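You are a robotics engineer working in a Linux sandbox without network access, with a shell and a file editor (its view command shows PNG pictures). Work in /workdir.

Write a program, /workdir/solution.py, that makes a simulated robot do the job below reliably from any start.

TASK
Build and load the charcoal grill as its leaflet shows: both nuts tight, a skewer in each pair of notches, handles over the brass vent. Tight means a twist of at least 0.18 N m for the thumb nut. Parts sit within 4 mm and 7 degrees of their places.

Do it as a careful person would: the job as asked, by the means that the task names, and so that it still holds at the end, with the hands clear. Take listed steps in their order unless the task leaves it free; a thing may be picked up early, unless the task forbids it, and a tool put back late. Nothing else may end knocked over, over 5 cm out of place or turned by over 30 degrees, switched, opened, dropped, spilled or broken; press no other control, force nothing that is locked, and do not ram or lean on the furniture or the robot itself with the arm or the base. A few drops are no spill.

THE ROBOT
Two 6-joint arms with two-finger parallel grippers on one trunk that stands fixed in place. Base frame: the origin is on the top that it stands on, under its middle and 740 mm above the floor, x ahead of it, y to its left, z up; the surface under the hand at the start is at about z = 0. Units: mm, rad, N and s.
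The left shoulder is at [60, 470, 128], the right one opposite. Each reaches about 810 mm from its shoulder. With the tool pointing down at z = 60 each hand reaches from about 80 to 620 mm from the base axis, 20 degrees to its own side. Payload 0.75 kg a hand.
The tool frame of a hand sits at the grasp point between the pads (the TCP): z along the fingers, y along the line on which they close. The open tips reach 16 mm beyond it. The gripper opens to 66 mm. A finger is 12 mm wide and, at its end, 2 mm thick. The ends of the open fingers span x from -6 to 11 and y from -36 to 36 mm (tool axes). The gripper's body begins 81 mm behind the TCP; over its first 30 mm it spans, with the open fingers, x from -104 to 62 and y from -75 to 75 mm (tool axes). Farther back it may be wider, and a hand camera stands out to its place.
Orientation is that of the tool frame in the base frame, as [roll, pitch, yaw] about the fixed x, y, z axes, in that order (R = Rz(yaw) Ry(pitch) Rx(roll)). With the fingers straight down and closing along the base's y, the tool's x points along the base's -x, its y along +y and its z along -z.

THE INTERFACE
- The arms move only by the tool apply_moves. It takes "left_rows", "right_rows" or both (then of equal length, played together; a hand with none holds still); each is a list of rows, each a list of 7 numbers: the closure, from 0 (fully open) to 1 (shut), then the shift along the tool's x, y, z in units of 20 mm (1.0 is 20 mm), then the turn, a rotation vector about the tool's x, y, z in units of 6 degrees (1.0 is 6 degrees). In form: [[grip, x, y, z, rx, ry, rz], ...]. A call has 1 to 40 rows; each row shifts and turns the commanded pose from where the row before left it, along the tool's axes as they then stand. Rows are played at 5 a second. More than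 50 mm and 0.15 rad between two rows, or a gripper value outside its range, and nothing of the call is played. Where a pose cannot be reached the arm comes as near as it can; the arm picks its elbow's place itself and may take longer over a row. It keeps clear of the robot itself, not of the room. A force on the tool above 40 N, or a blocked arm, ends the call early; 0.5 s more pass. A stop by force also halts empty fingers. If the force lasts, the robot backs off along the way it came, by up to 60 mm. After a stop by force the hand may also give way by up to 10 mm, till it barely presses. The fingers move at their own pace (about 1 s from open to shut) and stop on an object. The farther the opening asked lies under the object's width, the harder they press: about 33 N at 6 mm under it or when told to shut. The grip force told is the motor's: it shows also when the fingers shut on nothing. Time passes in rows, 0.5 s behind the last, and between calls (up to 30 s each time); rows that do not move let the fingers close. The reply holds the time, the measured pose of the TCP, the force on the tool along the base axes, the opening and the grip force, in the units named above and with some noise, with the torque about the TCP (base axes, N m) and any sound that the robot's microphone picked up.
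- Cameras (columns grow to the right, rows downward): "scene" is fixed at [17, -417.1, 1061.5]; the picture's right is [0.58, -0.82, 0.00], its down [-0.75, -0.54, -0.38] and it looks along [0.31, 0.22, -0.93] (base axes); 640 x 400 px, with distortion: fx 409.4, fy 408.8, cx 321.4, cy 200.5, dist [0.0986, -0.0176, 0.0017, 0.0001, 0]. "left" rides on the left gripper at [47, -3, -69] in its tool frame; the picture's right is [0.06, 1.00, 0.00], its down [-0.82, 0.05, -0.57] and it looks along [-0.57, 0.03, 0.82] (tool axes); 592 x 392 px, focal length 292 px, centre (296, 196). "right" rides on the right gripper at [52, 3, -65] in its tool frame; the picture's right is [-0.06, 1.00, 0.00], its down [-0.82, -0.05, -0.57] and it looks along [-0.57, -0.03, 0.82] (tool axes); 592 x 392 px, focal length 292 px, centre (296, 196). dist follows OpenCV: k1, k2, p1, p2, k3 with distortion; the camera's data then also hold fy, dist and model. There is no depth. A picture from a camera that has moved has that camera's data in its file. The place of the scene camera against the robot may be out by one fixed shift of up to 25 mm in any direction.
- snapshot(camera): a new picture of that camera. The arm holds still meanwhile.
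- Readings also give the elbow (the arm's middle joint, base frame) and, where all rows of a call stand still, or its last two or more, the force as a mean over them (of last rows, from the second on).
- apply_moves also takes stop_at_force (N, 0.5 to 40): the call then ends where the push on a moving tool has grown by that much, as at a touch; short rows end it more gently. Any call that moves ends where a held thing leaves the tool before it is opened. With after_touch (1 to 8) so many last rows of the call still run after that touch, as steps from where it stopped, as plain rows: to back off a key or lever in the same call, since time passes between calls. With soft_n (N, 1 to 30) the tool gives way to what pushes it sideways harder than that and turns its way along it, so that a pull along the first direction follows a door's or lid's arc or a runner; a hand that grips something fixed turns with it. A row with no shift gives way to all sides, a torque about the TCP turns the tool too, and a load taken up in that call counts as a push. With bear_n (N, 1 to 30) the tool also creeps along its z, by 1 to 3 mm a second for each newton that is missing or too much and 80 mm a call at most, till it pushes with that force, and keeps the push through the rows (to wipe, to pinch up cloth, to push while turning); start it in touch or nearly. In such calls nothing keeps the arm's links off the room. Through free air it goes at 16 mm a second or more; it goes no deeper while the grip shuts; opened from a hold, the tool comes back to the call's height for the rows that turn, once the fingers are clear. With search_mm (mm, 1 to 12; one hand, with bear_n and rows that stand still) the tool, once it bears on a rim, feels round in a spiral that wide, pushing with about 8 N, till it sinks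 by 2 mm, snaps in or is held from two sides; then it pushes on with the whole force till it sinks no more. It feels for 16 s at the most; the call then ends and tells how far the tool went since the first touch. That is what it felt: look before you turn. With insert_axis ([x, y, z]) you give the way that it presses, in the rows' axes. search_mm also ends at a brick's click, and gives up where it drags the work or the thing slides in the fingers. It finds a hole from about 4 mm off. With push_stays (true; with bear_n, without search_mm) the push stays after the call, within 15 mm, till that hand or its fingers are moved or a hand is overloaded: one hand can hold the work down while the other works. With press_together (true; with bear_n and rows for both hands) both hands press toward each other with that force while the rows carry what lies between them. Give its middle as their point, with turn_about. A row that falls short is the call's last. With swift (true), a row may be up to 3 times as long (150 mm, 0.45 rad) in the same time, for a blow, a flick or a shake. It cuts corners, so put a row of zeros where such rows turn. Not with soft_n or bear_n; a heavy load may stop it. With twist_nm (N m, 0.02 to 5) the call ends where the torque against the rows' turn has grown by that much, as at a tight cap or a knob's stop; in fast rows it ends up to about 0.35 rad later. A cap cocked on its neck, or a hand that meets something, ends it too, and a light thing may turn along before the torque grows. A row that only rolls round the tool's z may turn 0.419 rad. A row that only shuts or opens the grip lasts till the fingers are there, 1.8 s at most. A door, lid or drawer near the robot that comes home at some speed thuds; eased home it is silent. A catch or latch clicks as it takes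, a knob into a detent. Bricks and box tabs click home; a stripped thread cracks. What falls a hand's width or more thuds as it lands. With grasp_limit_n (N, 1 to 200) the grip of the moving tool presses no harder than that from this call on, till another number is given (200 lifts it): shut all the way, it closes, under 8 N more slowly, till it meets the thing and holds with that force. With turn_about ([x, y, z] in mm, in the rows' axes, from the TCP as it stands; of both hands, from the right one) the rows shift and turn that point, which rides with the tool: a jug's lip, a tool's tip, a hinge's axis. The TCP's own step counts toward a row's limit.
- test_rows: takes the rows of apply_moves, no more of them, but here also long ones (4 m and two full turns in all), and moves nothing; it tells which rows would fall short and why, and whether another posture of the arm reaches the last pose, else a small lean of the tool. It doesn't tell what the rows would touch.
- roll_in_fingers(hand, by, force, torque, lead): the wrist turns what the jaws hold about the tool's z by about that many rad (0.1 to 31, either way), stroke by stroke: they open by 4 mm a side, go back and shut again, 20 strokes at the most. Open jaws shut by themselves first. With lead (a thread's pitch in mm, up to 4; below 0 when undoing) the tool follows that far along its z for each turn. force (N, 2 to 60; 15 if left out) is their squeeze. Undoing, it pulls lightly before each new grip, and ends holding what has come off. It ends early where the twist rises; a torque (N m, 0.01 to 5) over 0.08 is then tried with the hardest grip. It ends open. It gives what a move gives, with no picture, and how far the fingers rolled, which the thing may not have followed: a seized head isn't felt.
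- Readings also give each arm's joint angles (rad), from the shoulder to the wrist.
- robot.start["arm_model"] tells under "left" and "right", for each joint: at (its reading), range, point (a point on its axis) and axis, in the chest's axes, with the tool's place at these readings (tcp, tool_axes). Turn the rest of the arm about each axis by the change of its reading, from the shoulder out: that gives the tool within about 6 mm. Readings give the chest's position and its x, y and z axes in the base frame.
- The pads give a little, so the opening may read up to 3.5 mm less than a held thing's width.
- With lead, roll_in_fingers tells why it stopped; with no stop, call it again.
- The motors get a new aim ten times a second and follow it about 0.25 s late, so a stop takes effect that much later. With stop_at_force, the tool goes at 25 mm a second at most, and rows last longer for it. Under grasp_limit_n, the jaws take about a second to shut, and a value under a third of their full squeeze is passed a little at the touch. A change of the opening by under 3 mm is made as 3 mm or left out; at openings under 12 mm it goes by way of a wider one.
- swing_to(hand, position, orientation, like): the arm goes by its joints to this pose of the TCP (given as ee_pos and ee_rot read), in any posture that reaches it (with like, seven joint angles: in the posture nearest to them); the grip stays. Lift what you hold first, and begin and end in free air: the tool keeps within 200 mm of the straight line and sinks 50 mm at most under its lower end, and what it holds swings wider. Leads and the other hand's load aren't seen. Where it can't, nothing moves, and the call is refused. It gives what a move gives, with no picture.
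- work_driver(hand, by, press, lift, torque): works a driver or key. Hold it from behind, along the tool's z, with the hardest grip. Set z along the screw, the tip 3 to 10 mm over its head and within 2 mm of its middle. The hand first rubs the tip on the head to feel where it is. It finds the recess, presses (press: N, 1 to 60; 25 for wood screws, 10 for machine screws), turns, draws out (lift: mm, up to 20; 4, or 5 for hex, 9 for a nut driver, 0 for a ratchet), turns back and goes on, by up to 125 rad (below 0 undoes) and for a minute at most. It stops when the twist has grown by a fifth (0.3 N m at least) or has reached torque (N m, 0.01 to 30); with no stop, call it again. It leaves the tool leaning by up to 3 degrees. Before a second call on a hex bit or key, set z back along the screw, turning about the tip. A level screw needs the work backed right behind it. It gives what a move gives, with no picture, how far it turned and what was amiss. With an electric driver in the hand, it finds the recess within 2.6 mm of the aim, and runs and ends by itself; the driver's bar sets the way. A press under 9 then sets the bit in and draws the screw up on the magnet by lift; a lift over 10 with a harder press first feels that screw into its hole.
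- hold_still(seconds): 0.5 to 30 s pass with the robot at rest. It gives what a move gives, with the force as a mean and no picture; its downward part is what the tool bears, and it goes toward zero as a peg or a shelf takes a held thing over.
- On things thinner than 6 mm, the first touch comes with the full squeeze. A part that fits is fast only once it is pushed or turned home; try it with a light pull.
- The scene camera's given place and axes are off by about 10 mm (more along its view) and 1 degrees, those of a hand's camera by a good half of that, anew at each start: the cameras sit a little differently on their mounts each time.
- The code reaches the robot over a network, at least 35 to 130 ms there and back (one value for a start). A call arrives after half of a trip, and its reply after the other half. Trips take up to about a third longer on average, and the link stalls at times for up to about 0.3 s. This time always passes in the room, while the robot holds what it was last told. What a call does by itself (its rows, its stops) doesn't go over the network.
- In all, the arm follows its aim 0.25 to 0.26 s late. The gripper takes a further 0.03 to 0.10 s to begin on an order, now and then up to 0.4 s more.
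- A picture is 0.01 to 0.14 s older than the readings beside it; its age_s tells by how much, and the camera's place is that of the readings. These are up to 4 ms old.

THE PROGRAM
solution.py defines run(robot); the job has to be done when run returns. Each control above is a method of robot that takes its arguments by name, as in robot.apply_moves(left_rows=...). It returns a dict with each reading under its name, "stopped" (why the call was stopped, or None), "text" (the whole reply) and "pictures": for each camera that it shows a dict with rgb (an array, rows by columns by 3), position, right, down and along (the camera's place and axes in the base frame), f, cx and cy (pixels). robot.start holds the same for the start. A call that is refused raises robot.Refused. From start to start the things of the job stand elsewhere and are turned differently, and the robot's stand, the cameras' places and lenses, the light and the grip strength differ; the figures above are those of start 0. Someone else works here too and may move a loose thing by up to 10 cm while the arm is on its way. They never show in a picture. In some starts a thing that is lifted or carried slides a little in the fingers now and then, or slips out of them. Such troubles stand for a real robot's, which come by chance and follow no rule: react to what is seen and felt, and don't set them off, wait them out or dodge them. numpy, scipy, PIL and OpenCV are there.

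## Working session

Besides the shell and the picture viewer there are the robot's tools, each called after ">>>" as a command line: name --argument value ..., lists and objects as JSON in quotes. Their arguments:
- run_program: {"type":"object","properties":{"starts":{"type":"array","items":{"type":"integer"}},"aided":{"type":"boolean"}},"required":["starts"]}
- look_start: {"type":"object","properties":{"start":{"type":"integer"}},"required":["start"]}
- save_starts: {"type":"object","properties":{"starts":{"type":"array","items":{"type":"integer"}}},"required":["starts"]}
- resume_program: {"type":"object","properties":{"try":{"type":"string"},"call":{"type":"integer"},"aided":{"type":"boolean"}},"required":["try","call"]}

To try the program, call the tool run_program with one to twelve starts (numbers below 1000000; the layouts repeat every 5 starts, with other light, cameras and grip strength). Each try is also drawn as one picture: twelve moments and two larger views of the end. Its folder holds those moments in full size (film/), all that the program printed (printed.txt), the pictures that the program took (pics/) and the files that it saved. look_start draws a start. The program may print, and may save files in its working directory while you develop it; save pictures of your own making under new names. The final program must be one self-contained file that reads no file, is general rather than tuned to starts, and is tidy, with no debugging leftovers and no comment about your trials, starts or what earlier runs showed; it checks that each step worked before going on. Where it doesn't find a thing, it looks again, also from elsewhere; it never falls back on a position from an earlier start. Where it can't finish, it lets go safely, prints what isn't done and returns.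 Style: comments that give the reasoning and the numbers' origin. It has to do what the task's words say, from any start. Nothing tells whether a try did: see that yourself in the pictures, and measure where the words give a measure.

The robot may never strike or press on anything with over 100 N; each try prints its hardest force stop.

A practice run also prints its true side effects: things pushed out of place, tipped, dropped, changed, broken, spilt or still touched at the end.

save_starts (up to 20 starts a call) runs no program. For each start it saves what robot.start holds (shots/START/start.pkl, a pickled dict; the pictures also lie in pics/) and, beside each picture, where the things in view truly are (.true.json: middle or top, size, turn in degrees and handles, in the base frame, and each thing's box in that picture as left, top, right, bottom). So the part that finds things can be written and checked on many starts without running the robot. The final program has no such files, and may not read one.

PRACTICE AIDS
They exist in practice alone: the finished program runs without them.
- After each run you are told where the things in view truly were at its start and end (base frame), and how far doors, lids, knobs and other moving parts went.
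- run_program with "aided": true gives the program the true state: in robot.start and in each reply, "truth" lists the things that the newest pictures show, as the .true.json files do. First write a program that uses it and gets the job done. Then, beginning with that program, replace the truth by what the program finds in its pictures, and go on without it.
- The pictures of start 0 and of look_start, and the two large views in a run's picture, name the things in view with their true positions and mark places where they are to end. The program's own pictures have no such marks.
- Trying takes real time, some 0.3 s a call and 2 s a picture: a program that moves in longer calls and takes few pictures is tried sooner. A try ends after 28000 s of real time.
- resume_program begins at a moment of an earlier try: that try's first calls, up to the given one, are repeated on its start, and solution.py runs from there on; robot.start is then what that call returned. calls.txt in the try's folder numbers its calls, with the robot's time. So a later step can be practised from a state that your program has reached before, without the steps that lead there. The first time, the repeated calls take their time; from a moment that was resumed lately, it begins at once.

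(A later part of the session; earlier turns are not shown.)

```bash
cd /workdir && cat src/60_arm.py && cat src/80_job.py
```

```text
# ---------------------------------------------------------------- moving one arm

class Trouble(Exception):
    """A step did not work out."""


@functools.lru_cache(maxsize=None)
def hand_shape(opening):
    """Fingers, slide bar, camera, bracket and wrist in the tool frame."""
    return Shape(finger_solids(opening) + [box(-25, 25, -75, 75, -115, -81), box(25, 64, -25, 25, -115, -64),
                                           box(-104, -25, -35, 35, -150, -93), box(-40, 40, -40, 40, -230, -115)], 8)


class Arm:
    """One arm, moved by where its tool truly is to be."""

    def __init__(self, robot, side):
        self.robot, self.side, self.outward = robot, side, 1 if side == "left" else -1
        reading = self.reading(robot.start)
        mount = inv(reading) @ View.stated_pose(robot.start["pictures"][side])
        self.calibration = Calibration(shift(60, 470 * self.outward, 128), mount)
        self.aim, self.aim_known = reading, False  # the commanded pose, in the readings' terms
        self.closure = 0.0
        self.elbow_room = np.inf  # from the shoulder to a wall beside it
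        self.learnt_lag = np.zeros((2, 6))  # per joint, for turning down and up
        self.held, self.hold = None, None  # the part in the fingers and its pose in the tool frame
        self.note(robot.start)

    def reading(self, reply):
        return pose(reply[self.side + "_ee_pos"], Rotation.from_euler("xyz", reply[self.side + "_ee_rot"]).as_matrix())

    def note(self, reply):
        self.q = self.calibration.read_joints(self.reading(reply))
        self.opening, self.angles = reply[self.side + "_opening"], reply[self.side + "_joint angles"]
        if self.held:
            self.held.T = self.tool @ self.hold

    @property
    def tool(self):
        return self.calibration.tool(self.q)

    def joints_for(self, T):
        return self.calibration.joints_for(T)

    def leeway(self, q):
        """The room that a posture leaves, in mm: for the elbow before a wall's sill, and for the
        joints (50 mm to the rad) before limits that lie a little inside their ranges."""
        elbow_out = self.outward * (300 * np.sin(q[1]) + 27) * np.sin(q[0]) + 24 * abs(np.cos(q[0])) + 87
        spare = np.minimum(q - (-2, -0.9, 0.62, -2.5, 0.3, -2.9), (2, 1.15, 2.9, 2.5, 2.1, 2.9) - q)
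        return min(self.elbow_room - elbow_out, 50 * spare.min())

    def reaches(self, T, leeway=0):
        return self.leeway(self.joints_for(T)) > leeway

    def lag(self, q, ways):
        """How far the aim must lead each joint for it to reach q, turning in these ways (-1 to 1).

        Shoulder and elbow sag by 2.7 mrad per N m. Friction holds every joint back by a few
        mrad more; what these figures miss is learnt from the readings.
        """
        torques = weight_torques(q, PARTS[self.held.kind].mass if self.held else 0)
        friction = np.array([1.7, 4.5 + 1.25 * abs(torques[1]), 8, 2, 4, 2]) / 1000
        down, up = self.learnt_lag
        return ways * friction - torques * [0, 0.0027, 0.0027, 0, 0, 0] + down + (up - down) * (1 + ways) / 2

    def row(self, d=np.zeros(6)):
        return [self.closure, *(d / np.repeat((20, 6 * DEG), 3)).tolist()]

    def apply(self, rows, **options):
        """Plays rows; returns why the robot stopped early, if it did."""
        for k in range(0, len(rows), 40):
            reply = self.robot.apply_moves(**{self.side + "_rows": rows[k:k + 40]}, **options)
            self.note(reply)
            if reply["stopped"]:
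                self.aim, self.aim_known = self.reading(reply), False
                return reply["stopped"]
        return None

    def play(self, aims, still=0):
        """Leads the aim through these postures, in rows that keep under the limits for a row."""
        poses = [self.aim]
        for q in aims:
            start = self.calibration.read_joints(poses[-1])
            for count in itertools.count(1):
                leg = [self.calibration.read_pose(p) for p in np.linspace(start, q, count + 1)]
                if all(norm(d[:3]) < 35 and norm(d[3:]) < 0.13 for d in map(between, leg, leg[1:])):
                    break
            poses += leg[1:]
        poses += poses[-1:] * still
        self.aim = poses[-1]
        stopped = self.apply([self.row(d) for d in map(between, poses, poses[1:])])
        if stopped:
            raise Trouble(f"the {self.side} arm was stopped: {stopped}")

    def spin(self, to, lead=0.0, **options):
        """Turns the last joint alone to an angle, advancing by `lead` a turn; returns why it stopped early."""
        angle = to - self.calibration.read_joints(self.aim)[5]
        way, count = np.array([0, 0, lead * angle / (2 * np.pi), 0, 0, angle]), int(abs(angle) / 0.3) + 1
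        self.aim = self.aim @ step(way)
        return self.apply([self.row(way / count)] * count, **options)

    def neutral_aim(self):
        """The aim at which the arm stays where it is without pushing on anything."""
        return self.calibration.read_pose(self.q + self.lag(self.q, 0))

    def reset_aim(self):
        """The robot doesn't tell its commanded pose; at first and after a stop it is set outright."""
        self.aim = self.neutral_aim()
        self.note(self.robot.swing_to(hand=self.side, position=self.aim[:3, 3].tolist(), like=list(self.angles),
                                      orientation=Rotation.from_matrix(self.aim[:3, :3]).as_euler("xyz").tolist()))
        self.aim_known = True

    def swing(self, postures):
        """Goes through the postures by the joints, in free air."""
        if not self.aim_known:
            self.reset_aim()
        self.play([q + self.lag(q, np.sign(q - before)) for before, q in zip([self.q, *postures], postures)], still=2)

    def glide(self, *poses, pace=10, learn=False):
        """Moves the tool straight from pose to pose at `pace` mm a row."""
        if not all(self.reaches(T, -8) for T in poses):
            raise Trouble(f"the {self.side} arm can't reach there")
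        postures, ways = [self.q], []
        for start, end in zip([self.tool, *poses], poses):
            way = between(start, end)
            count = int(max(norm(way[:3]), 100 * norm(way[3:])) / pace) + 1
            for k in range(1, count + 1):
                postures.append(self.joints_for(start @ step(way * k / count)))
                ways.append(np.clip((postures[-1] - postures[-2]) * count / 0.002, -1, 1))
        # The first row only takes up the friction, so that all joints set off together.
        self.play([q + self.lag(q, w) for q, w in zip(postures, [ways[0], *ways])], still=1)
        if learn and self.aim_known:
            share = 0.18 + 0.1 * np.outer((-1, 1), ways[-1])
            self.learnt_lag += share * np.clip(postures[-1] - self.q, -0.008, 0.008)
            dbg('LAG', self.side, self.held and self.held.kind, self.q, ways[-1], self.calibration.read_joints(self.aim), postures[-1] - postures[-2])
        dbg('   glide', (self.tool[:3, 3] - poses[-1][:3, 3]).round(1), np.degrees(between(poses[-1], self.tool)[3:]).round(1), ((postures[-1] - self.q) * 1000).round(1), ways[-1].round())

    def settle(self, T, tolerance=0.7):
        """Comes down to T through free air, and again from above while the readings lie beside it."""
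        self.glide(T, learn=True)
        for _ in range(3):
            if norm((self.tool[:3, 3] - T[:3, 3]) * (1, 1, 0.5)) > tolerance:
                self.glide(shift(z=6) @ T, T, learn=True)

    def set_fingers(self, opening, squeeze=200):
        """Works the fingers, first easing the arm so that it neither sinks nor springs aside."""
        before, self.aim = self.aim, self.neutral_aim()
        easing = self.row(between(before, self.aim))
        self.closure = float(np.clip(1 - opening / 66, 0, 1))
        self.apply([easing, self.row(), self.row()], grasp_limit_n=squeeze)

    def twist(self):
        """Turns the nut between the fingers on a little; True if it bears the twist asked for."""
        reply = self.robot.roll_in_fingers(hand=self.side, by=2.0, force=40, lead=PITCH, torque=TWIST)
        self.note(reply)
        self.aim, self.aim_known = self.neutral_aim(), False
        self.set_fingers(46)
        slipping = re.search(r"slip, at about ([0-9.]+)", reply["text"])
        return "rose to the torque" in reply["text"] or bool(slipping) and float(slipping[1]) >= 0.2

    def look(self):
        view = View(self.robot.snapshot(camera=self.side)["pictures"][self.side], self.calibration)
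        view.mask = view.silhouette(finger_solids(self.opening), self.calibration.tool(view.q), 4)
        return view


# ---------------------------------------------------------------- the job

# The leaflet's steps: each part and its place in the case's frame, whose -y side has the vent.
STEPS = ([("long brick", flat(54.3 * a, 53.3 * b, FLOOR)) for b in (1, -1) for a in (1, -1)]
         + [("short brick", flat(98 * a, 0, FLOOR, np.pi / 2)) for a in (1, -1)]
         + [("grate", flat(0, 0, HEARTH))]
         + [("log", flat(x, 0, HEARTH + 8, np.pi / 2)) for x in (55, -55, 0)]
         + [("clamp", flat((STUD_X - 15.5) * a, 0, CLAMP_TOP - 15, a * np.pi / 2)) for a in (1, -1)]
         + [("nut", flat(STUD_X * a, 0, CLAMP_TOP + THREAD)) for a in (1, -1)]
         + [("rest", flat(0, PIN_Y * b, CLAMP_TOP)) for b in (1, -1)]
         + [("skewer", flat(x, 0, CLAMP_TOP + 3, np.pi / 2)) for x in NOTCHES])

# How a part goes in: the turns in which it looks alike, the height over its seat from which it
# is led with care, how far the aim goes on past the seat, how far above the seat the part may
# stop, and the opening that lets it go.
Fitting = collections.namedtuple("Fitting", "turns entry press slack opening")
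FITTINGS = {
    "long brick": Fitting((0, 180), HEARTH + 4 - FLOOR, 1.5, 4, 28),
    "short brick": Fitting((0, 180), HEARTH + 4 - FLOOR, 1.5, 4, 28),
    "grate": Fitting((0, 180), 54, 1.5, 4, 48),
    "log": Fitting((0, 180), 46, -3, 7, 35),  # let go a little early, with the fingers above the ribs
    "clamp": Fitting((0,), 12, 1.5, 4, 65),
    "nut": Fitting(range(0, 360, 30), 4, 1.5, 1.5, 36),
    "rest": Fitting((0, 180), 12, 1.5, 4, 24),
    "skewer": Fitting((0,), 9, 0.5, 4, 18),
}

Track = collections.namedtuple("Track", "over near lead_in seat finish")


def tracks(kind, place):
    """For each way round that the part may lie, its poses on the way in, in the case's frame."""
    a, b = np.sign(place[:2, 3])
    found = []
    for angle in FITTINGS[kind].turns:
        seat = place @ turn(z=angle * DEG)
        entry = shift(z=FITTINGS[kind].entry) @ seat
        if kind == "long brick":
            # It comes down over the hearth and goes sideways to the wall, past its neighbour.
            near, rise = shift(-4 * a, -22 * b) @ entry, 60
            lead_in = [shift(x * a, y * b) @ entry for x, y in ((2.5, -22), (2.5, -8), (0.5, 1))]
        elif kind == "short brick":
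            # It comes down askew; turning square then pushes the long bricks out to the walls.
            near, rise = shift(x=-40 * a) @ entry @ turn(z=40 * DEG), 60
            lead_in = [shift(x=-40 * a) @ entry, entry]
        else:
            near, rise, lead_in = shift(z=8) @ entry, 17, [shift(z=2.5) @ entry]
        # A nut is turned by a sixth of a turn, bearing down, so that it bites before it is let go.
        finish = [seat @ flat(0, 0, -2.5, -by) for by in np.linspace(0.1, 1, 7) if kind == "nut"]
        found.append(Track(shift(z=rise) @ near, near, lead_in, seat, finish))
    return found


class Job(Bench):
    def find_case(self, views):
        """Takes the case as the frame of the work, turned so that the brass vent is on its -y side."""
        self.case = case = next(b for b in self.loose if b.kind == "case")
        self.loose.remove(case)
        self.built.append(case)
        plate = np.array([(x, -66.5, z) for x in range(-36, 37, 6) for z in (26, 47)])
        for _ in range(4):
            if tints(colours(views, self.scene, case, plate))["brass"].sum() > 8:
                return
            case.T = case.T @ turn(z=np.pi)
            if len(colours(views, self.scene, case, plate)) < 20:
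                views = views + self.look_at(self.right, carry(case.T, plate.mean(0)), -case.T[:3, 1])
        raise Trouble("the vent was not seen")

    def grill(self):
        """Case, bricks and clamps as one body, and the rest of the scene."""
        firm = [b for b in self.built if b.kind in ("case", "long brick", "short brick", "clamp")]
        grill = Body("case", self.case.T)
        grill.shape = Shape([carry(inv(grill.T) @ b.T, solid) for b in firm for solid in b.shape.solids], 4)
        return grill, [b for b in self.scene if b not in firm]

    def grill_has_moved(self, view, place):
        grill, others = self.grill()
        fit([view], others, {grill: RESTING}, slack=FIXED, stages=WIDE_SEARCH)
        share, count = support([view], others, grill)
        dbg(' sight', between(self.case.T @ place, grill.T @ place) * [1, 1, 1, 57, 57, 57], share, count)
        return count > 40 and (share < 0.45 or norm(((grill.T - self.case.T) @ place)[:2, 3]) > 2.5)

    def locate_grill(self, views):
        """Measures the grill anew from two sides: it stands loose and may have been nudged."""
        views = views + [view for side in (1, -1)
                         for view in self.look_at(self.right, carry(self.case.T, (0, 0, 80)), side * self.case.T[:3, 0])]
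        grill, others = self.grill()
        fit(views, others, {grill: RESTING}, slack=FIXED, stages=WIDE_SEARCH)
        dbg(' grill', between(self.case.T, grill.T) * [1, 1, 1, 57, 57, 57], support(views, others, grill))
        move = grill.T @ inv(self.case.T)
        for body in self.built:
            body.T = move @ body.T
        return views

    def room_to_build(self, body, track, grip):
        """The right arm's least leeway on the track with this grip; far below 0 if the hand would touch something."""
        arm, fitting = self.right, FITTINGS[body.kind]
        poses = [track.near, *track.lead_in, shift(z=max(0, -fitting.press)) @ track.seat]
        leeway = min(arm.leeway(arm.joints_for(self.case.T @ T @ grip)) for T in poses + track.finish[::3])
        free = leeway > -8 and self.fits(arm, body, self.case.T @ poses[-1], grip, fitting.opening - 4, -1)
        return leeway if free else leeway - 100

    def grips_for(self, body, place):
        """The best grips with which the right hand can build the part in."""
        found, ways_in = [], tracks(body.kind, place)
        for grip in grips(body.kind):
            if grip.awkwardness > min([FAIR] + [best.awkwardness + 1.7 for best in found[:1]]):
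                break
            if any(self.room_to_build(body, track, grip.T) > 2 for track in ways_in):
                found.append(grip)
        return found

    def fetch(self, kind, place):
        """Gets a part of this kind into the right hand, if need be by way of a better spot."""
        bodies = [b for b in self.loose if b.kind == kind] or [self.search(kind)]
        bodies.sort(key=lambda b: norm(b.T[:2, 3] - (60, -300)) - 1000 * (b.T[2, 3] > 12))
        wanted = self.grips_for(bodies[0], place)
        for body in bodies:
            for _ in range(3):
                grip = next(self.ways_to_take(self.right, body, body.T, wanted), None)
                if grip:
                    return self.take(self.right, body, grip)
                plan = self.plan_regrip(body, wanted)
                if not plan:
                    break
                arm, grip, spot = plan
                self.take(arm, body, grip)
                self.put_down(arm, spot)
        raise Trouble(f"no hand gets a grip on the {kind}")

    def put_in(self, place):
        """Leads the part in the right hand into its place and lets go."""
        arm, body = self.right, self.right.held
        fitting = FITTINGS[body.kind]

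        def tool_for(T):
            return self.case.T @ T @ inv(arm.hold)

        track = max(tracks(body.kind, place), key=lambda t: (min(8, self.room_to_build(body, t, inv(arm.hold))),
                                                             -abs(arm.joints_for(tool_for(t.seat))[5])))
        self.travel(arm, self.raised(arm, tool_for(track.over), 0))
        if self.grill_has_moved(self.measure_hold(arm), place):
            self.locate_grill([])
            self.travel(arm, self.raised(arm, tool_for(track.over), 0))
        arm.glide(tool_for(track.near), learn=True)
        self.measure_hold(arm)
        for T in track.lead_in:
            if "brick" in body.kind:
                arm.glide(tool_for(T), pace=6)
            else:
                arm.settle(tool_for(T))
        goal = self.case.T @ track.seat
        dbg(' led in', between(goal, body.T))
        above = self.lower(arm, goal, fitting.press)
        dbg(' lowered', above, between(goal, body.T))
        if above > fitting.slack:
            self.jiggle(arm, goal, fitting.slack)
        if track.finish:
            arm.glide(*map(tool_for, track.finish))
        self.let_go(arm, fitting.opening)
        body.T = goal
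        return body

    def sits(self, body, place):
        """Looks from three sides whether the part has come to rest at its place."""
        views = self.locate_grill([self.right.look()])
        goal = min((self.case.T @ place @ turn(z=t * DEG) for t in FITTINGS[body.kind].turns),
                   key=lambda T: norm(between(T, body.T)[3:]))
        fit(views, self.scene, {body: np.array([3, 3, 3, .1, .1, .1])}, slack=FIXED, stages=WIDE_SEARCH)
        dbg(' placed', body.kind, between(goal, body.T) * [1, 1, 1, 57, 57, 57], support(views, self.scene, body))
        dbgv(views, self.things, 'placed')
        if body.kind != "nut":
            body.T = goal
        return True

    def install(self, kind, place):
        self.fetch(kind, place)
        body = self.put_in(place)
        if kind == "nut":
            self.tighten(self.right, body)
        if self.sits(body, place):
            self.loose.remove(body)
            self.built.append(body)

    def jiggle(self, arm, goal, tolerance):
        """Rubs the part round in widening circles, bearing down lightly, till it drops into its seat."""
        for radius in (1.5, 2.5, 4):
            height = arm.held.T[2, 3] - goal[2, 3]
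            arm.glide(*[shift(radius * np.cos(a), radius * np.sin(a), height - 3) @ goal @ inv(arm.hold)
                        for a in np.arange(9) * np.pi / 4])
            above = self.lower(arm, goal)
            dbg(' jiggled', radius, above)
            if above < tolerance:
                return
        raise Trouble("it does not go in")

    def tighten(self, arm, nut):
        """Screws a started nut down till it lies on its clamp and has twice borne the full twist."""
        borne = 0
        for _ in range(8):
            view = arm.look()
            fit([view], self.scene, {nut: np.array([2, 2, 3, 1e-3, 1e-3, 1e-3])}, slack=FIXED, stages=WIDE_SEARCH)
            height = nut.T[2, 3] - CLAMP_TOP
            dbg(' nut', (inv(self.case.T) @ nut.T)[:3, 3], height, borne, support([view], self.scene, nut))
            dbgv(view, self.things, 'nut')
            if borne > 1 and height < THREAD / 2:
                return
            # The wrist's axis goes through the nut, as upright as the elbow's room allows.
            upright = shift(*nut.T[:3, 3] + (0, 0, 2)) @ DOWN @ shift(z=-16)
            T = self.raised(arm, upright @ turn(z=-arm.joints_for(upright)[5]), 0)
            arm.set_fingers(40)
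            arm.swing([np.r_[arm.q[:5], 0]])
            arm.glide(self.raised(arm, T, 20))
            arm.settle(T)
            if borne or self.run_down(arm, nut):
                arm.spin(-1)
                borne = borne + 1 if arm.twist() else 0
            arm.glide(self.raised(arm, arm.tool @ turn(z=-arm.q[5] / 2), 25))
        raise Trouble("a nut does not get tight")

    @staticmethod
    def run_down(arm, nut):
        """Turns the nut by up to three full strokes of the wrist; True if it begins to resist."""
        for _ in range(3):
            arm.spin(-2.7)
            arm.set_fingers(0)
            resists = arm.spin(2.7, PITCH, twist_nm=0.12)
            dbg('  stroke', arm.q[5], arm.opening, (arm.tool - nut.T)[:3, 3], resists)
            nut.T = shift(z=-PITCH * (arm.q[5] + 2.7) / (2 * np.pi)) @ nut.T
            arm.set_fingers(40)
            if resists:
                return True
        return False
```

```bash
cd /workdir && cat src/70_bench.py
```

```text
# ---------------------------------------------------------------- both arms at the table

KIT = ["case", "grate"] + ["long brick", "skewer"] * 4 + ["log"] * 3 + ["short brick", "clamp", "nut", "rest"] * 2
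TABLE = np.array([20, 820, -700, 480])  # the area within the arms' reach: x from, to, y from, to
CARRY_HEIGHT = 90  # hands and loads travel above the tallest loose part, a standing brick

Grip = collections.namedtuple("Grip", "awkwardness T opening")
FAIR = 3  # the greatest awkwardness of a grip that is fit to build with


@functools.lru_cache(maxsize=None)
def grips(kind):
    """Tool poses in the part's frame with their openings, the least awkward first."""
    part, found = PARTS[kind], []
    for yaw, pitch, lean, slide, opening in itertools.product(
            part.turns, (0, 7, -7, 15, -15, 25, -25, 35, -35, 48, -48), range(-part.lean, part.lean + 1, 3),
            {part.slide * k / 2 for k in range(-2, 3)}, part.openings):
        T = (flat(*part.tips, yaw * DEG) @ shift(x=slide) @ DOWN
             @ turn(y=pitch * DEG) @ turn(x=lean * DEG) @ shift(-2, 0, -16))
        lowest = carry(T, np.vstack(finger_solids(opening)))[:, 2].min()
        # Only a skewer shows in the fingers how far a leaning grip has rolled it.
        makeshift = abs(slide) > 40 or (lean != 0 and kind != "skewer")
        found.append(Grip(abs(pitch) / 15 + abs(lean) / 9 + abs(slide) / 25 + FAIR * makeshift,
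                          shift(z=max(0, 2 - lowest)) @ T, opening))
    return sorted(found, key=lambda grip: (grip.awkwardness, -grip.opening))


class Bench:
    """Knows what lies where, and moves the arms between those things."""

    def __init__(self, robot):
        self.right, self.left = Arm(robot, "right"), Arm(robot, "left")
        self.random = np.random.default_rng(0)
        self.loose, self.built = [], []
        self.own_body = [Body("mast", np.eye(4)), *[Body("arm stand", shift(60, y)) for y in (-470, 470)]]
        # Till the room has been measured, it is taken to be cramped.
        self.room = [Body("clutter", shift(z=130)), Body("wall", flat(590, 0)), Body("wall", flat(0, -555, 0, -np.pi / 2))]
        self.right.elbow_room = 115

    @property
    def things(self):
        return self.built + self.loose

    @property
    def scene(self):
        return self.things + [b for b in self.room if b.kind == "leaflet"]

    # ---- finding a way

    def clearance(self, T, opening, load=None, hold=None, load_counts=True):
        """How far a hand at T, and the load that it holds, stay from everything else."""
        others = [b for b in self.things + self.room + self.own_body if b is not load]
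        movers = [(hand_shape(round(opening)), T)] + ([(load.shape, T @ hold)] if load and load_counts else [])
        return min(gap(shape, at, body) for shape, at in movers for body in others)

    def lowest(self, arm, T):
        points = carry(T, hand_shape(round(arm.opening)).corners)
        if arm.held:
            points = np.vstack([points, carry(T @ arm.hold, arm.held.shape.corners)])
        return points[:, 2].min()

    def raised(self, arm, T, by):
        """The tool pose so far above T, leaning about the fingertips where the arm needs that."""
        radial = unit((T - arm.calibration.shoulder)[:2, 3])
        tips = shift(*carry(T, (0, 0, 16)))
        options = []
        for lean in np.array([0, -3, 3, -6, 6, -10, 10, -15, 15]) * DEG:
            options.append(shift(z=by) @ tips @ turn(-lean * radial[1], lean * radial[0]) @ inv(tips) @ T)
            if arm.reaches(options[-1]):
                return options[-1]
        return max(options, key=lambda P: arm.leeway(arm.joints_for(P)))

    def detours(self, arm, goal, tries):
        """Yields postures to go by: the goal itself, then ever higher above both ends, then any nearby."""
        yield goal
        for by, q in itertools.product((25, 60, 110), (arm.q, goal)):
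            yield arm.joints_for(self.raised(arm, arm.calibration.tool(q), by))
        for _ in range(tries):
            bend = self.random.normal((0, 0, -0.1, 0, 0, 0), (0.15, 0.25, 0.2, 0.15, 0.2, 0.5))
            bend[2] -= 1.3 * bend[1]  # the elbow opens as the shoulder goes forward, which keeps the height
            yield arm.q + (goal - arm.q) * np.clip(self.random.uniform(-0.3, 1.3), 0, 1) + bend

    def route(self, arm, goal, tries=800):
        """Postures that lead to the goal posture clear of everything, or None."""
        def room_at(q):
            T = arm.calibration.tool(q)
            return self.clearance(T, arm.opening, arm.held, arm.hold), self.lowest(arm, T), arm.leeway(q)

        def passable(a, b):
            way = np.linspace(b, a, int(np.abs((b - a) * (20, 20, 20, 10, 10, 5)).max()) + 2, endpoint=False)
            return all((room_at(q) >= needed).all() for q in way)

        needed = np.min([(15, CARRY_HEIGHT, 0), room_at(arm.q), room_at(goal)], axis=0) - 3
        # Paths grow from both ends till one posture is reached from both.
        trees = [[arm.q]], [[goal]]
        for via in self.detours(arm, goal, tries):
            joined = []
            for tree in trees:
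                nearest = sorted(tree, key=lambda path: norm((path[-1] - via)[:5]))[:4]
                for path in sorted(nearest, key=len):
                    if passable(path[-1], via):
                        tree.append(path + [via])
                        joined.append(path)
                        break
            if len(joined) == 2:
                return joined[0][1:] + [via] * (via is not goal) + joined[1][::-1]
        return None

    @staticmethod
    def rest_posture(arm):
        return arm.joints_for(shift(380, 380 * arm.outward, 220) @ DOWN)

    def travel(self, arm, T):
        self.park(self.left if arm is self.right else self.right)
        postures = self.route(arm, arm.joints_for(T))
        if postures is None:
            raise Trouble(f"the {arm.side} arm finds no free way")
        arm.swing(postures)

    def park(self, arm):
        goal = self.rest_posture(arm)
        if np.abs(arm.q - goal).max() > 0.2:
            postures = self.route(arm, goal)
            if postures is None:
                raise Trouble(f"the {arm.side} arm finds no free way")
            arm.swing(postures)

    # ---- looking

    def look_at(self, arm, point, side=None):
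        """A picture of the point from some free viewpoint, toward `side` of it if given; or no picture."""
        self.park(self.left if arm is self.right else self.right)
        if arm.closure and not arm.held:
            arm.set_fingers(66)
        for _ in range(3000):
            yaw, pitch, roll, distance = self.random.uniform((-np.pi, -0.6, -0.3, 220), (np.pi, 0.5, 0.3, 340))
            eye = arm.calibration.mount[:3, 3] + distance * np.array([-0.3, 0, 0.95])
            T = flat(*point, yaw) @ turn(y=pitch) @ DOWN @ turn(x=roll) @ shift(*-eye)
            q = arm.joints_for(T)
            if (arm.leeway(q) > 0 and T[1, 3] < 340 and self.lowest(arm, T) > 140
                    and (side is None or unit(carry(T, arm.calibration.mount[:3, 3]) - point) @ side > 0.3)
                    and self.clearance(T, arm.opening, arm.held, arm.hold) > 12):
                postures = self.route(arm, q, 4)
                if postures:
                    arm.swing(postures)
                    return [arm.look()]
        return []

    def nearest_arm(self, point):
        return self.left if point[1] > 40 else self.right

    def sweep(self, every=1):
        """Pictures of the whole table, each arm covering its side."""
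        targets = ([(self.right, x, y) for y in (-480, -400, -280, -160, -60, 30) for x in (230, 340, 470)]
                   + [(self.left, x, y) for y in (270, 170, 70, -60) for x in (200, 350, 480)])
        return [view for arm, x, y in targets[self.random.integers(every)::every]
                for view in self.look_at(arm, (x, y, 20))]

    def survey(self):
        """Looks the table over from many postures, which also calibrates arms and cameras."""
        views, calibrations = self.sweep(), [self.right.calibration, self.left.calibration]
        calibrate_by_features(views, calibrations)
        table = Survey(views, [], TABLE)
        leaflet, walls = table.leaflet(), table.walls()
        for more in (True, True, False):
            self.loose = discover(views, leaflet + walls + self.own_body, KIT, TABLE)
            if len(self.loose) == len(KIT) or not more:
                break
            views += self.sweep(2)
        for body in self.loose:
            body.T = flat(*body.T[:2, 3], body.T[2, 3] * (body.kind == "skewer"), yaw_of(body.T))
            self.tell_ends(views, body)
        for _ in range(2):
            fit(views, self.loose + leaflet, {b: ROUGHLY if b.kind == "skewer" else RESTING for b in self.loose},
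                calibrations=calibrations)
        self.room = leaflet + walls
        self.right.elbow_room = -carry(inv(walls[1].T) @ self.right.calibration.shoulder,
                                       self.right.calibration.errors[6:9])[0]
        dbg('survey', len(views), 'elbow room', self.right.elbow_room, [(b.kind, b.T[:3, 3].round(), round(yaw_of(b.T) / DEG), round(float(support(views, self.scene, b)[0]), 2) if b in self.loose else 0) for b in self.loose + self.room])
        return views

    def tell_ends(self, views, body):
        """A clamp's outline is the same both ways round; its dark hole tells them apart."""
        if body.kind == "clamp":
            here, opposite = (colours(views, self.scene, body, [(0, y, 15)]) for y in (-15.5, 15.5))
            if len(here) and len(opposite) and here.mean() > opposite.mean():
                body.T = body.T @ turn(z=np.pi)

    def search(self, kind, near=None):
        """Looks for a part: round the point where it was last, if any, then all over the table."""
        views = []
        for radius in (None, None) if near is None else (60, 150, None):
            if radius:
                for angle in self.random.uniform(0, 2) + np.arange(4) * np.pi / 2:
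                    point = np.clip(near + radius * turn(z=angle)[:3, 0], (140, -500, 20), (520, 330, 20))
                    views += self.look_at(self.nearest_arm(near), point)
                area = np.repeat(near[:2], 2) + (radius + 100 + SHAPES[kind].radius) * np.array([-1, 1, -1, 1])
            else:
                views, area = views + self.sweep(2), TABLE
            for body in discover(views, self.things + self.room + self.own_body, [kind], area):
                dbg('refound', kind, near, body.T[:3, 3])
                self.tell_ends(views, body)
                self.loose.append(body)
                return body
        raise Trouble(f"a {kind} is nowhere to be seen")

    def check(self, arm, body):
        """Measures a part anew from where the hand is; False if it or a neighbour has been moved."""
        views, before = [arm.look()], body.T
        fit(views, self.scene, {body: RESTING}, slack=FIXED, stages=WIDE_SEARCH)
        shares = {b: support(views, self.scene, b) for b in self.loose if norm((b.T - body.T)[:3, 3]) < 150}
        dbg(' check', body.kind, between(before, body.T), [(b.kind, round(float(s), 2), n) for b, (s, n) in shares.items()])
        dbgv(views[0], self.things, 'check')
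        if shares[body][0] < 0.5:
            body.T = before
            self.lift_clear(arm)
            self.loose.remove(body)
            self.search(body.kind, before[:3, 3])
            return False
        return True

    def lift_clear(self, arm):
        """Raises the hand and its load straight up to where they may travel."""
        T = arm.tool
        above = {by: self.raised(arm, T, by) for by in range(max(0, int(CARRY_HEIGHT - self.lowest(arm, T))), 140, 5)}
        by = max((by for by in above if arm.reaches(above[by], -2)), default=0,
                 key=lambda by: min(12, self.clearance(above[by], arm.opening, arm.held, arm.hold)))
        if by:
            arm.glide(self.raised(arm, T, by / 2), above[by], pace=15)

    # ---- taking and putting down

    def fits(self, arm, body, at, grip, opening, margin):
        """Whether the hand can come down on, and rise from, the part if that lies `at`."""
        T, rise = at @ grip, max(CARRY_HEIGHT - at[2, 3], 35)
        poses = itertools.chain([T, shift(z=10) @ T], (self.raised(arm, T, by) for by in (rise / 2, rise)))
        return all(arm.reaches(P) and self.clearance(P, opening, body, load_counts=False) > margin for P in poses)

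    def ways_to_take(self, arm, body, at, options, margins=(4, 1.5)):
        """Yields those of the grips that the arm has on the part: fair ones first, and roomy ones."""
        for makeshift, margin, grip in itertools.product((False, True), margins, options):
            if makeshift == (grip.awkwardness > FAIR) and self.fits(arm, body, at, grip.T, grip.opening, margin):
                yield grip

    def take(self, arm, body, grip):
        """Picks the part up, after a last look at it from just above."""
        part = PARTS[body.kind]
        dbg(' grip', arm.side, grip.opening, (np.arcsin(grip.T[2, :2]) / DEG).round(), carry(grip.T, (2, 0, 16)).round())
        T = body.T @ grip.T
        self.travel(arm, self.raised(arm, T, max(35, CARRY_HEIGHT + 10 - carry(T, (0, 0, 16))[2])))
        arm.set_fingers(grip.opening, part.squeeze)
        if not self.check(arm, body):
            raise Trouble(f"the {body.kind} had been moved")
        arm.settle(shift(z=body.shape.high[2] - part.tips[2] + 4) @ body.T @ grip.T, 1.5)
        arm.settle(body.T @ grip.T, 1.2)
        arm.set_fingers(0, part.squeeze)
        dbg(' gripped', body.kind, arm.opening)
        if not -5 < arm.opening - part.width < 3.5:
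            arm.set_fingers(grip.opening)
            raise Trouble(f"the fingers missed the {body.kind}")
        # Shutting centres the part between the fingers and squares it to them.
        tips = shift(*carry(grip.T, (2, 0, 11)))
        hold = inv(arm.tool) @ body.T @ tips
        across = hold[:3, :3] @ unit(grip.T[:3, 1] * (1, 1, 0.5))
        hold = pose(hold[:3, 3] * (1, 0, 1), turn(*np.cross(across, (0, 1, 0)))[:3, :3] @ hold[:3, :3]) @ inv(tips)
        arm.held, arm.hold = body, hold
        self.lift_clear(arm)
        self.measure_hold(arm)

    def measure_hold(self, arm):
        """Looks how the part lies in the fingers, between which it may slide and swivel."""
        view, body = arm.look(), arm.held
        spread = np.abs(arm.hold[:3, :3].T) @ np.array([[3, 0.7, 3], [0.1 if body.kind == "skewer" else 0.015, 0.06, 0.015]]).T
        fit([view], self.scene, {body: spread.T.ravel()}, slack=FIXED, stages=WIDE_SEARCH)
        share, n = support([view], self.scene, body)
        dbg(' hold', body.kind, between(arm.tool @ arm.hold, body.T) * [1, 1, 1, 57, 57, 57], round(float(share), 2), n, arm.opening)
        dbgv(view, self.things, 'hold')
        arm.hold = inv(arm.tool) @ body.T
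        return view

    def lower(self, arm, goal, press=3):
        """Lowers the held part onto its goal; returns how far above the goal it has stopped."""
        left = arm.held.T[2, 3] - goal[2, 3]
        while True:
            aim = max(left - 12, -press)
            arm.glide(shift(z=aim) @ goal @ inv(arm.hold), pace=5)
            before, left = left, arm.held.T[2, 3] - goal[2, 3]
            if aim == -press or left > before - 6:
                return left

    def let_go(self, arm, opening):
        arm.set_fingers(opening, PARTS[arm.held.kind].squeeze)
        arm.held = None
        self.lift_clear(arm)

    def free_spots(self, body):
        """Yields poses for the part on the open table between the arms, the handiest first."""
        points = sorted(itertools.product(range(120, 400, 20), range(-60, 141, 20)),
                        key=lambda p: np.hypot(p[0] - 60, 470 + abs(p[1])) + 0.5 * max(0, 200 - p[0]))
        for (x, y), yaw, flip in itertools.product(points, (0, 30, -30, 60, -60, 90), (0, 1)):
            spot = flat(x, y, 0, yaw * DEG + np.pi * (flip + (body.T[0, 0] < 0)))
            if all(gap(body.shape, spot, b) > 20 for b in self.scene + self.own_body if b is not body):
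                yield spot

    def plan_regrip(self, body, wanted):
        """An arm, a grip and a spot for bringing the part to where the right hand has a wanted grip on it."""
        ways = sorted(((arm, grip) for arm in (self.left, self.right)
                       for grip in itertools.islice(self.ways_to_take(arm, body, body.T, grips(body.kind)), 3)),
                      key=lambda way: way[1].awkwardness)
        for allowance, (arm, grip) in itertools.product((0.5, FAIR), ways):
            options = [g for g in wanted if g.awkwardness <= wanted[0].awkwardness + allowance]
            for spot in itertools.islice(self.free_spots(body), 300):
                if (self.fits(arm, body, spot, grip.T, PARTS[body.kind].width + 10, 8)
                        and next(self.ways_to_take(self.right, body, spot, options, [8]), None)):
                    return arm, grip, spot
        return None

    def put_down(self, arm, spot):
        body = arm.held
        dbg(' spot', spot[:2, 3], round(yaw_of(spot) / DEG))
        self.travel(arm, self.raised(arm, spot @ inv(arm.hold), CARRY_HEIGHT))
        self.measure_hold(arm)
        T = spot @ inv(arm.hold)
        arm.glide(self.raised(arm, T, CARRY_HEIGHT / 2), shift(z=6) @ T, pace=15, learn=True)
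        self.lower(arm, spot, 2)
        self.let_go(arm, PARTS[body.kind].width + 10)
        body.T = flat(*body.T[:2, 3], 0, yaw_of(body.T))
```

```bash
cd /workdir && cat dev/devrun.py; echo ------; cat dev/patch.py; echo ------; cat dev/build.py; echo -----; cat dev/ed.py; echo -----; cat dev/log.sh; echo ----; cat dev/fk.sh; cat solution.py; ls; ls dev; nproc
```

```text
"""Development harness: logs, draws and saves the state before each step."""
import sys; sys.path.insert(0,'/workdir/dev')
from h import *
import traceback,copy
import patch
class Tap:
    def __init__(s,robot): s.r=robot;s.start=robot.start;s.Refused=robot.Refused;s.n=0;s.t=0;s.seen=set();s.last=None;s.job=None;s.truth=[];s.told=[]
    def watch(s,o):
        s.truth=[t for t in o.get('truth') or [] if t['name'] in NAMES]
        pickle.dump((s.n,o.get('truth')),open('truth.pkl','ab'))
        if s.job is None or not s.job.built: return
        for t in s.truth:
            c=np.array(t['centre']);k=NAMES[t['name']]
            d=min([norm(carry(b.T,b.shape.centre)-c) for b in s.job.things if b.kind==k],default=999)
            if d>9 and all(norm(c-p)>4 for p in s.told): s.told.append(c);sol.dbg('TRUTH differs',k,c,'yaw',t['yaw'],'tilt',t.get('tilt'),round(d))
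    def __getattr__(s,n):
        f=getattr(s.r,n)
        def g(**kw):
            s.n+=1;o=f(**kw);s.t=o.get('time_s',s.t);s.last=o if n!='snapshot' else s.last
            ex=[l for l in o['text'].split('\n') if not l.startswith(('left','right','chest','time')) and n!='snapshot' and not(l in s.seen and 'so far' in l)]
            s.seen|=set(ex)
            if ex: sol.dbg('!!',n,ex)
            if n=='snapshot' and 'truth' in o: s.watch(o)
            return o
        return g
def setup(robot):
    np.set_printoptions(precision=1,legacy='1.25')
    robot=Tap(robot);f=open('dbg.txt','w');os.makedirs('v',exist_ok=True)
    def dbg(*a):
        if str(a[0])=='LAG': pickle.dump(a[1:],open('lag.pkl','ab'))
        else: print(f'{robot.n}',*a,file=f,flush=True)
    sol.dbg=dbg
    def dbgv(vs,things,tag0):
      for k,v in enumerate(vs if isinstance(vs,list) else [vs]):
        tag=tag0+(str(k) if isinstance(vs,list) else '')
        cv2.imwrite(f'v/{robot.n:04d}_{tag}.jpg',draw(v,things,1.25)[...,::-1],[cv2.IMWRITE_JPEG_QUALITY,80])
        pickle.dump(dict(T=v.T,q=v.q,err=v.calibration.errors,B=[(b.kind,b.T) for b in things],n=robot.n),open(f'v/{robot.n:04d}_{tag}.pkl','wb'))
    sol.dbgv=dbgv
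    return robot
def dump(job,robot,k):
    for a in (job.left,job.right): a.robot=None
    pickle.dump((job,k,robot.n),open(f'state{k}.pkl','wb'))
    for a in (job.left,job.right): a.robot=robot
def restore(robot):
    run,k=open('/workdir/dev/resume.txt').read().split()
    job,k,robot.n=pickle.load(open(f'/workdir/runs/{run}/state{k}.pkl','rb'))
    for a in (job.left,job.right): a.robot=robot
    for b in job.things: b.shape=SHAPES[b.kind]
    return job,int(str(k).split('_')[0])
def true_place(robot,job,kind,place):
    g=job.case.T@place;c=carry(g,SHAPES[kind].centre)
    for t in robot.truth:
        if NAMES[t['name']]==kind and norm(t['centre']-c)<20: sol.dbg(' true',kind,(t['centre']-c)@g[:3,:3],'yaw',round((yaw_of(inv(g)@tobody(t).T)/DEG+90)%180-90,1),'tilt',t.get('tilt'))
        if NAMES[t['name']]=='case' and norm(t['centre'][:2]-job.case.T[:2,3])>0: sol.dbg(' truecase',(np.r_[t['centre'][:2]-job.case.T[:2,3],0])@g[:3,:3])
def run(robot):
    robot=setup(robot);t0=time.time()
    try:
        if robot.start.get('time_s',1)>0: job,k0=restore(robot)
        else: job=Job(robot);k0=0;job.find_case(job.survey())
        robot.job=job
        for k,(kind,place) in list(enumerate(STEPS))[k0:]:
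            dump(job,robot,k);sol.dbg('== STEP',k,kind,'t',robot.t,'real',round(time.time()-t0),'cpu',round(time.process_time()))
            for attempt in range(3):
                try: job.install(kind,place);break
                except Trouble as e:
                    sol.dbg('TROUBLE',e);dump(job,robot,f'{k}_{robot.n}')
                    if 'moved' not in str(e):
                        for c in('scene','left','right'): robot.snapshot(camera=c)
                        raise
    except Exception: sol.dbg(traceback.format_exc())
------
from h import *
old=Job.let_go
def tr(arm,name='brick clamp'):
    arm.robot.snapshot(camera='right')
    return [(t['centre'],t['tilt']) for t in arm.robot.truth if t['name']==name and t['centre'][1]>-150]
def let_go(self,arm,opening):
    if arm is self.left: return old(self,arm,opening)
    sol.dbg('before release',tr(arm))
    goal=self.case.T@STEPS[11][1]
    for x,y in((0,1.5),(0,-1.5),(1.5,0),(-1.5,0),(0,2.5),(0,-2.5),(2.5,0),(0,3.5),(0,-3.5)):
        arm.glide(goal@shift(0,0,22)@inv(arm.hold));arm.reset_aim()
        arm.settle(goal@shift(x,y,15)@inv(arm.hold));o=[]
        for z in(12,9,6,3,0):
            arm.glide(goal@shift(x,y,z)@inv(arm.hold));d=between(goal,arm.held.T)[:3];o.append(str(d))
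            if d[2]-z>5: break
        sol.dbg('off',x,y,*o,arm.opening,tr(arm))
    raise Exception('end')
Job.let_go=let_go
------
import glob,os,re
def build(out='/workdir/dev/sol.py'):
    s=''.join(open(f).read() for f in sorted(glob.glob('/workdir/src/[0-9]*.py')))
    if out.endswith('sol.py'): s+='\n\ndef dbg(*a): print(*a)\ndef dbgv(*a): pass\n'
    else: s=re.sub(r'^ *dbgv?\(.*\n','',s,flags=re.M)
    if not os.path.exists(out) or open(out).read()!=s: open(out,'w').write(s)
if __name__=='__main__':
    import sys; build(*sys.argv[1:])
-----
def sub(f,a,b,n=1):
    f='/workdir/'+f;s=open(f).read(); assert s.count(a)>=1,(f,a); open(f,'w').write(s.replace(a,b,n))
def cut(f,a,b,new):
    """replace from the start of a up to (not including) b; b None = end"""
    f='/workdir/'+f;s=open(f).read();i=s.index(a);j=len(s) if b is None else s.index(b,i);open(f,'w').write(s[:i]+new+s[j:])
-----
#!/bin/bash
# usage: log.sh run [from] [to]  (no glide lines)
grep -v -e glide -e '^  *[~^]' -e '^    [a-z]' /workdir/runs/$1/dbg.txt | awk -v a=${2:-0} -v b=${3:-99999} '($1+0>=a && $1+0<=b) || $1+0==0' | sed -e 's/  */ /g' -e 's/\([0-9]\.[0-9][0-9]\)[0-9]*/\1/g' | cut -c1-${W:-200}
----
#!/bin/bash
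# fk.sh layoutsA layoutsB seeds [v]
cd /workdir
timeout ${T:-500} python -u dev/fake.py "$1" "$3" $4 > dev/o1.txt 2>&1 &
timeout ${T:-500} python -u dev/fake.py "$2" "$3" $4 > dev/o2.txt 2>&1; wait
cat dev/o1.txt dev/o2.txt | sed -e 's/array//g' -e "s/[][(),']/ /g" -e 's/\. / /g' -e 's/-0 /0 /g' -e 's/  */ /g' | cut -c1-170
import sys; sys.path.insert(0,'/workdir/dev')
from devrun import run
dev
pics
runs
shots
solution.py
src
src_bak1
start0
v
__pycache__
a3.py
a4.py
a5.py
a6.py
armfit.py
ba.py
ba1.pkl
ba2.pkl
ba2.py
ba3.py
ba4.py
base.py
build.py
c2.py
c3.py
c4.py
c5.py
c6.py
cal20.pkl
cal21.pkl
cal22.pkl
cal23.pkl
cal24.pkl
cal5.pkl
close.py
closeup_run.py
data.py
devrun.py
ed.py
exp1.py
exp2.py
exp3.py
exp4.py
f1.py
f2.py
f3.py
f4.py
f5.py
f6.py
f7.py
f8.py
fake.py
fing.pkl
fk.sh
geo.py
h.py
kin.py
lagv.py
log.sh
mkworlds.py
mont.py
o1.txt
o2.txt
patch.py
resume.txt
sect.py
sfm.py
show.py
sol.py
survey2.py
sv.pkl
t.py
t1.py
t2.py
t3.py
t4.py
t5.py
t6.py
t7.py
t8.py
t9.py
t_sift.py
tomo.py
top.py
worlds.pkl
2
```

```bash
cd /workdir && : > dev/patch.py; ls runs | tail -20; ls runs/035_start27; cat dev/h.py; cat dev/fake.py; cat dev/show.py
```

```text
023_start21
024_start21
025_start21
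026_start21
027_start21
028_start21
029_start21
030_start21
031_start21
032_start21
033_start21
034_start21
035_start25
035_start26
035_start27
035_start28
035_start29
036_start26
037_start26
038_start26
calls.txt
dbg.txt
film
film.png
lag.pkl
pics
printed.txt
solution.py
state0.pkl
state1.pkl
state10.pkl
state11.pkl
state12.pkl
state13.pkl
state14.pkl
state15.pkl
state16.pkl
state17.pkl
state18.pkl
state19.pkl
state2.pkl
state3.pkl
state4.pkl
state5.pkl
state6.pkl
state7.pkl
state8.pkl
state9.pkl
truth.pkl
v
import os;os.environ['OMP_NUM_THREADS']=os.environ['OPENBLAS_NUM_THREADS']='1'
import sys,pickle,json,time; sys.path.insert(0,'/workdir/dev')
import build;build.build()
import sol
from sol import *
cv2.setNumThreads(1)
np.set_printoptions(precision=2,suppress=True,linewidth=200)
def reading(o,h): return pose(o[h+'_ee_pos'],Rotation.from_euler('xyz',o[h+'_ee_rot']).as_matrix())
def load(run):
    log=pickle.load(open(f'/workdir/runs/{run}/log.pkl','rb'));s=log[0][2];out=[]
    C={h:Calibration(shift(60,470 if h=='left' else -470,128),inv(reading(s,h))@View.stated_pose(s['pictures'][h])) for h in('right','left')}
    for i,(n,kw,o) in enumerate(log):
        if 'left_ee_pos' in o: last=o
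        if n=='snapshot' and kw['camera']!='scene':
            h=kw['camera'];p=o['pictures'][h];p['rgb']=cv2.imread(f'/workdir/runs/{run}/'+p['rgb'])[...,::-1].copy()
            v=View(p,C[h]);v.h=h;v.i=i;v.opening=last[h+'_opening'];out.append(v)
    return out,C,log
NAMES={'grill case':'case','long firebrick':'long brick','short firebrick':'short brick','fire grate':'grate','charcoal log':'log','brick clamp':'clamp','skewer rest':'rest','tuna skewer':'skewer'}
def tobody(t):
    k=NAMES[t['name']];T=flat(*t['centre'][:2],t['foot_top_z'][0],(t['yaw']+(90 if k in('log','clamp','skewer') else 0))*DEG)
    return Body(k,T@shift(15) if k=='skewer' else T)
def truth(st):
    D={}
    for s in range(st%5,20,5):
        for c in('scene','left','right'):
            for t in json.load(open(f'/workdir/shots/{s}/pics/000_{c}.true.json'))['things']:
                if t['name'] in NAMES: D[(t['name'],*t['centre'])]=t
    B=[]
    for b in map(tobody,D.values()):
        if all(norm(b.T[:3,3]-o.T[:3,3])>10 for o in B):B.append(b)
    return B
def gam(rgb,g=1.3): return np.clip((rgb/255.)**(1/g)*255,0,255).astype(np.uint8)
def draw(v,scene,scale=1.5,g=1.3,only=None):
    im=gam(v.rgb,g);im[(v.mask>0)&(cv2.erode(v.mask,np.ones((3,3)))==0)]=(0,255,255)
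    im=cv2.resize(im,None,fx=scale,fy=scale,interpolation=cv2.INTER_CUBIC)
    for b in only or scene:
        i=v.visible(b,scene)
        for u in (v.project(carry(b.T,b.shape.points[i]))+.5)*scale-.5: cv2.circle(im,(int(u[0]*16),int(u[1]*16)),10,(255,0,255),-1,cv2.LINE_AA,4)
    return im
def save(im,f='/workdir/v/a.png'): cv2.imwrite(f,np.ascontiguousarray(im[...,::-1]))
def tile(ims,c=2):
    h=max(i.shape[0] for i in ims);w=max(i.shape[1] for i in ims)
    W=np.zeros((h*((len(ims)+c-1)//c),w*c,3),np.uint8)
    for k,i in enumerate(ims): W[k//c*h:k//c*h+i.shape[0],k%c*w:k%c*w+i.shape[1]]=i
    return W
def st6(d): return np.r_[d[:3],np.degrees(d[3:])]
def survey(st):
    vs,C,log=load(f'009_start{st}');V=[];D=pickle.load(open(f'/workdir/dev/cal{st}.pkl','rb'))
    for h,n in(('right',28),('left',26)):
        C[h].errors=D['err'][h];V+=[v for v in vs if v.h==h][:n]
    for v in V: v.T=v.calibration.camera(v.q);v.mask=v.silhouette(finger_solids(66),v.calibration.tool(v.q),4)
    return V,C,[Body(*b) for b in D['B']]
def ortho(V,P):
    A=[]
    for v in V:
        uv=v.project(P).astype(np.float32);im=cv2.remap(v.rgb,uv,None,cv2.INTER_LINEAR).astype(np.float16);im[~v.clear(uv)]=np.nan;A.append(im)
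    return A
def ticks(im,a0,b1,s,t=50):
    im=np.ascontiguousarray(im)
    for x in np.arange(np.ceil(a0/t)*t,a0+im.shape[1]/s,t):
        cv2.putText(im,str(int(x)),(int((x-a0)*s)-8,12),0,.35,(255,255,0))
        for y in np.arange(np.floor(b1/t)*t,b1-im.shape[0]/s,-t): cv2.circle(im,(int((x-a0)*s),int((b1-y)*s)),1,(255,0,255),-1);cv2.putText(im,str(int(y)),(0,int((b1-y)*s)+4),0,.35,(255,255,0))
    return im
def runviews(run,state=0,n=None):
    import glob
    job=pickle.load(open(f'/workdir/runs/{run}/state{state}.pkl','rb'))[0];V=[]
    for f in sorted(glob.glob(f'/workdir/runs/{run}/pics/*.png')):
        i,h=os.path.basename(f)[:-4].split('_')[:2]
        if h=='scene' or int(i)==0 or (n and not n(int(i))): continue
        p=json.load(open(f[:-3]+'json'));p['rgb']=cv2.imread(f)[...,::-1].copy()
        v=View(p,getattr(job,h).calibration);v.h=h;v.i=int(i);v.mask=v.silhouette(finger_solids(66),v.calibration.tool(v.q),4);V.append(v)
    return job,V
"""Planning check with a perfect robot and no pictures."""
from h import *
import traceback,copy
W=pickle.load(open('/workdir/dev/worlds.pkl','rb'))
class Fake:
    class Refused(Exception): pass
    def __init__(s):
        s.start=pickle.load(open('/workdir/shots/0/start.pkl','rb'));s.T={h:reading(s.start,h) for h in('left','right')};s.o={'left':66,'right':66};s.rows=0;s.kind=None
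    def reply(s):
        o=dict(stopped=None,text='')
        for h in s.T:
            o[h+'_ee_pos']=s.T[h][:3,3];o[h+'_ee_rot']=Rotation.from_matrix(s.T[h][:3,:3]).as_euler('xyz');o[h+'_opening']=s.o[h];o[h+"_joint angles"]=[0]*7;o[h+'_ft_force']=o[h+'_wrist_torque']=[0,0,0]
        return o
    def apply_moves(s,**kw):
        for h in s.T:
            for r in kw.get(h+'_rows',[]):
                s.T[h]=s.T[h]@step(np.r_[np.array(r[1:4])*20,np.array(r[4:])*6*DEG]);s.rows+=1
                s.o[h]=PARTS[s.kind].width-.7 if r[0]==1 else 66*(1-r[0])
        s.rows+=3
        return s.reply()
    def swing_to(s,hand,position,orientation,like=None):
        s.T[hand]=pose(position,Rotation.from_euler('xyz',orientation).as_matrix());return s.reply()
class V: T=np.eye(4)
Arm.lag=lambda s,q,w:np.zeros(6);Arm.look=lambda s:V()
sol.fit=lambda *a,**k:0;sol.support=lambda *a:(1,100)
LOG=[];sol.dbg=lambda *a:LOG.append(a)
def make(st,seed=0):
    w=copy.deepcopy(W[st]);r=Fake();job=Job(r);rng=np.random.default_rng(seed)
    job.loose=[Body(*b) for b in w['B']];job.room=[Body(*b) for b in w['room']]
    if len(job.loose)<21: job.loose.append(Body('skewer',shift(y=-47)@min((b.T for b in job.loose if b.kind=='skewer'),key=lambda T:T[1,3])))
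    for a in(job.left,job.right):
        a.calibration.errors=w['C'][a.side].errors if not seed else W[20+seed%5]['C'][a.side].errors*rng.choice([-1,1],24)
    job.right.elbow_room=-carry(inv(job.room[-1].T)@job.right.calibration.shoulder,job.right.calibration.errors[6:9])[0]
    job.case=job.loose.pop(0);job.built.append(job.case)
    if seed:
        for _ in range(3):
            b=job.loose[rng.integers(20)]
            for _ in range(50):
                a=rng.uniform(0,7);d=rng.uniform(30,100);T=shift(d*np.cos(a),d*np.sin(a))@b.T@turn(z=rng.uniform(-.3,.3))
                if all(gap(b.shape,T,o)>10 for o in job.things+job.room+job.own_body if o is not b) and b.kind!='skewer': b.T=T;break
    return r,job
def go(st,seed,verbose=False):
    r,job=make(st,seed);out=[]
    for k,(kind,place) in enumerate(STEPS):
        r.kind=kind;t=time.process_time();n=r.rows;LOG.clear()
        try: job.install(kind,place);e=''
        except Exception as x:
            e=repr(x)
            if not isinstance(x,Trouble): e=traceback.format_exc()
            b=job.left.held or job.right.held or next(b for b in job.loose if b.kind==kind);e+=str(b.T[:3,3].round())
            job.loose.remove(b);job.built.append(b);b.T=job.case.T@place
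            for a in(job.left,job.right): a.held=None;a.swing([job.rest_posture(a)])
        if verbose or e or time.process_time()-t>15: print(st,seed,k,kind,'cpu',round(time.process_time()-t,1),'s',(r.rows-n)//5,[l[1:] for l in LOG if l[0] in(' spot',' grip')],e)
if __name__=='__main__':
    Job.tighten=lambda s,arm,b:setattr(b,"T",shift(z=-6)@b.T)
    for seed in eval(sys.argv[2]):
        for st in eval(sys.argv[1]): go(st,seed,len(sys.argv)>3)
import sys,glob,cv2,numpy as np
run=sys.argv[1];ims=[]
for t in sys.argv[2:]:
    r=run
    if ':' in t: r,t=t.split(':')
    ims.append(cv2.imread(sorted(glob.glob(f'/workdir/runs/{r}/v/*{t}*.jpg'))[0]))
c=2 if len(ims)>1 else 1;h,w=ims[0].shape[:2]
W=np.zeros((h*((len(ims)+c-1)//c),w*c,3),np.uint8)
for k,i in enumerate(ims): W[k//c*h:k//c*h+h,k%c*w:k%c*w+w]=i
cv2.imwrite('/workdir/v/a.png',W)
```

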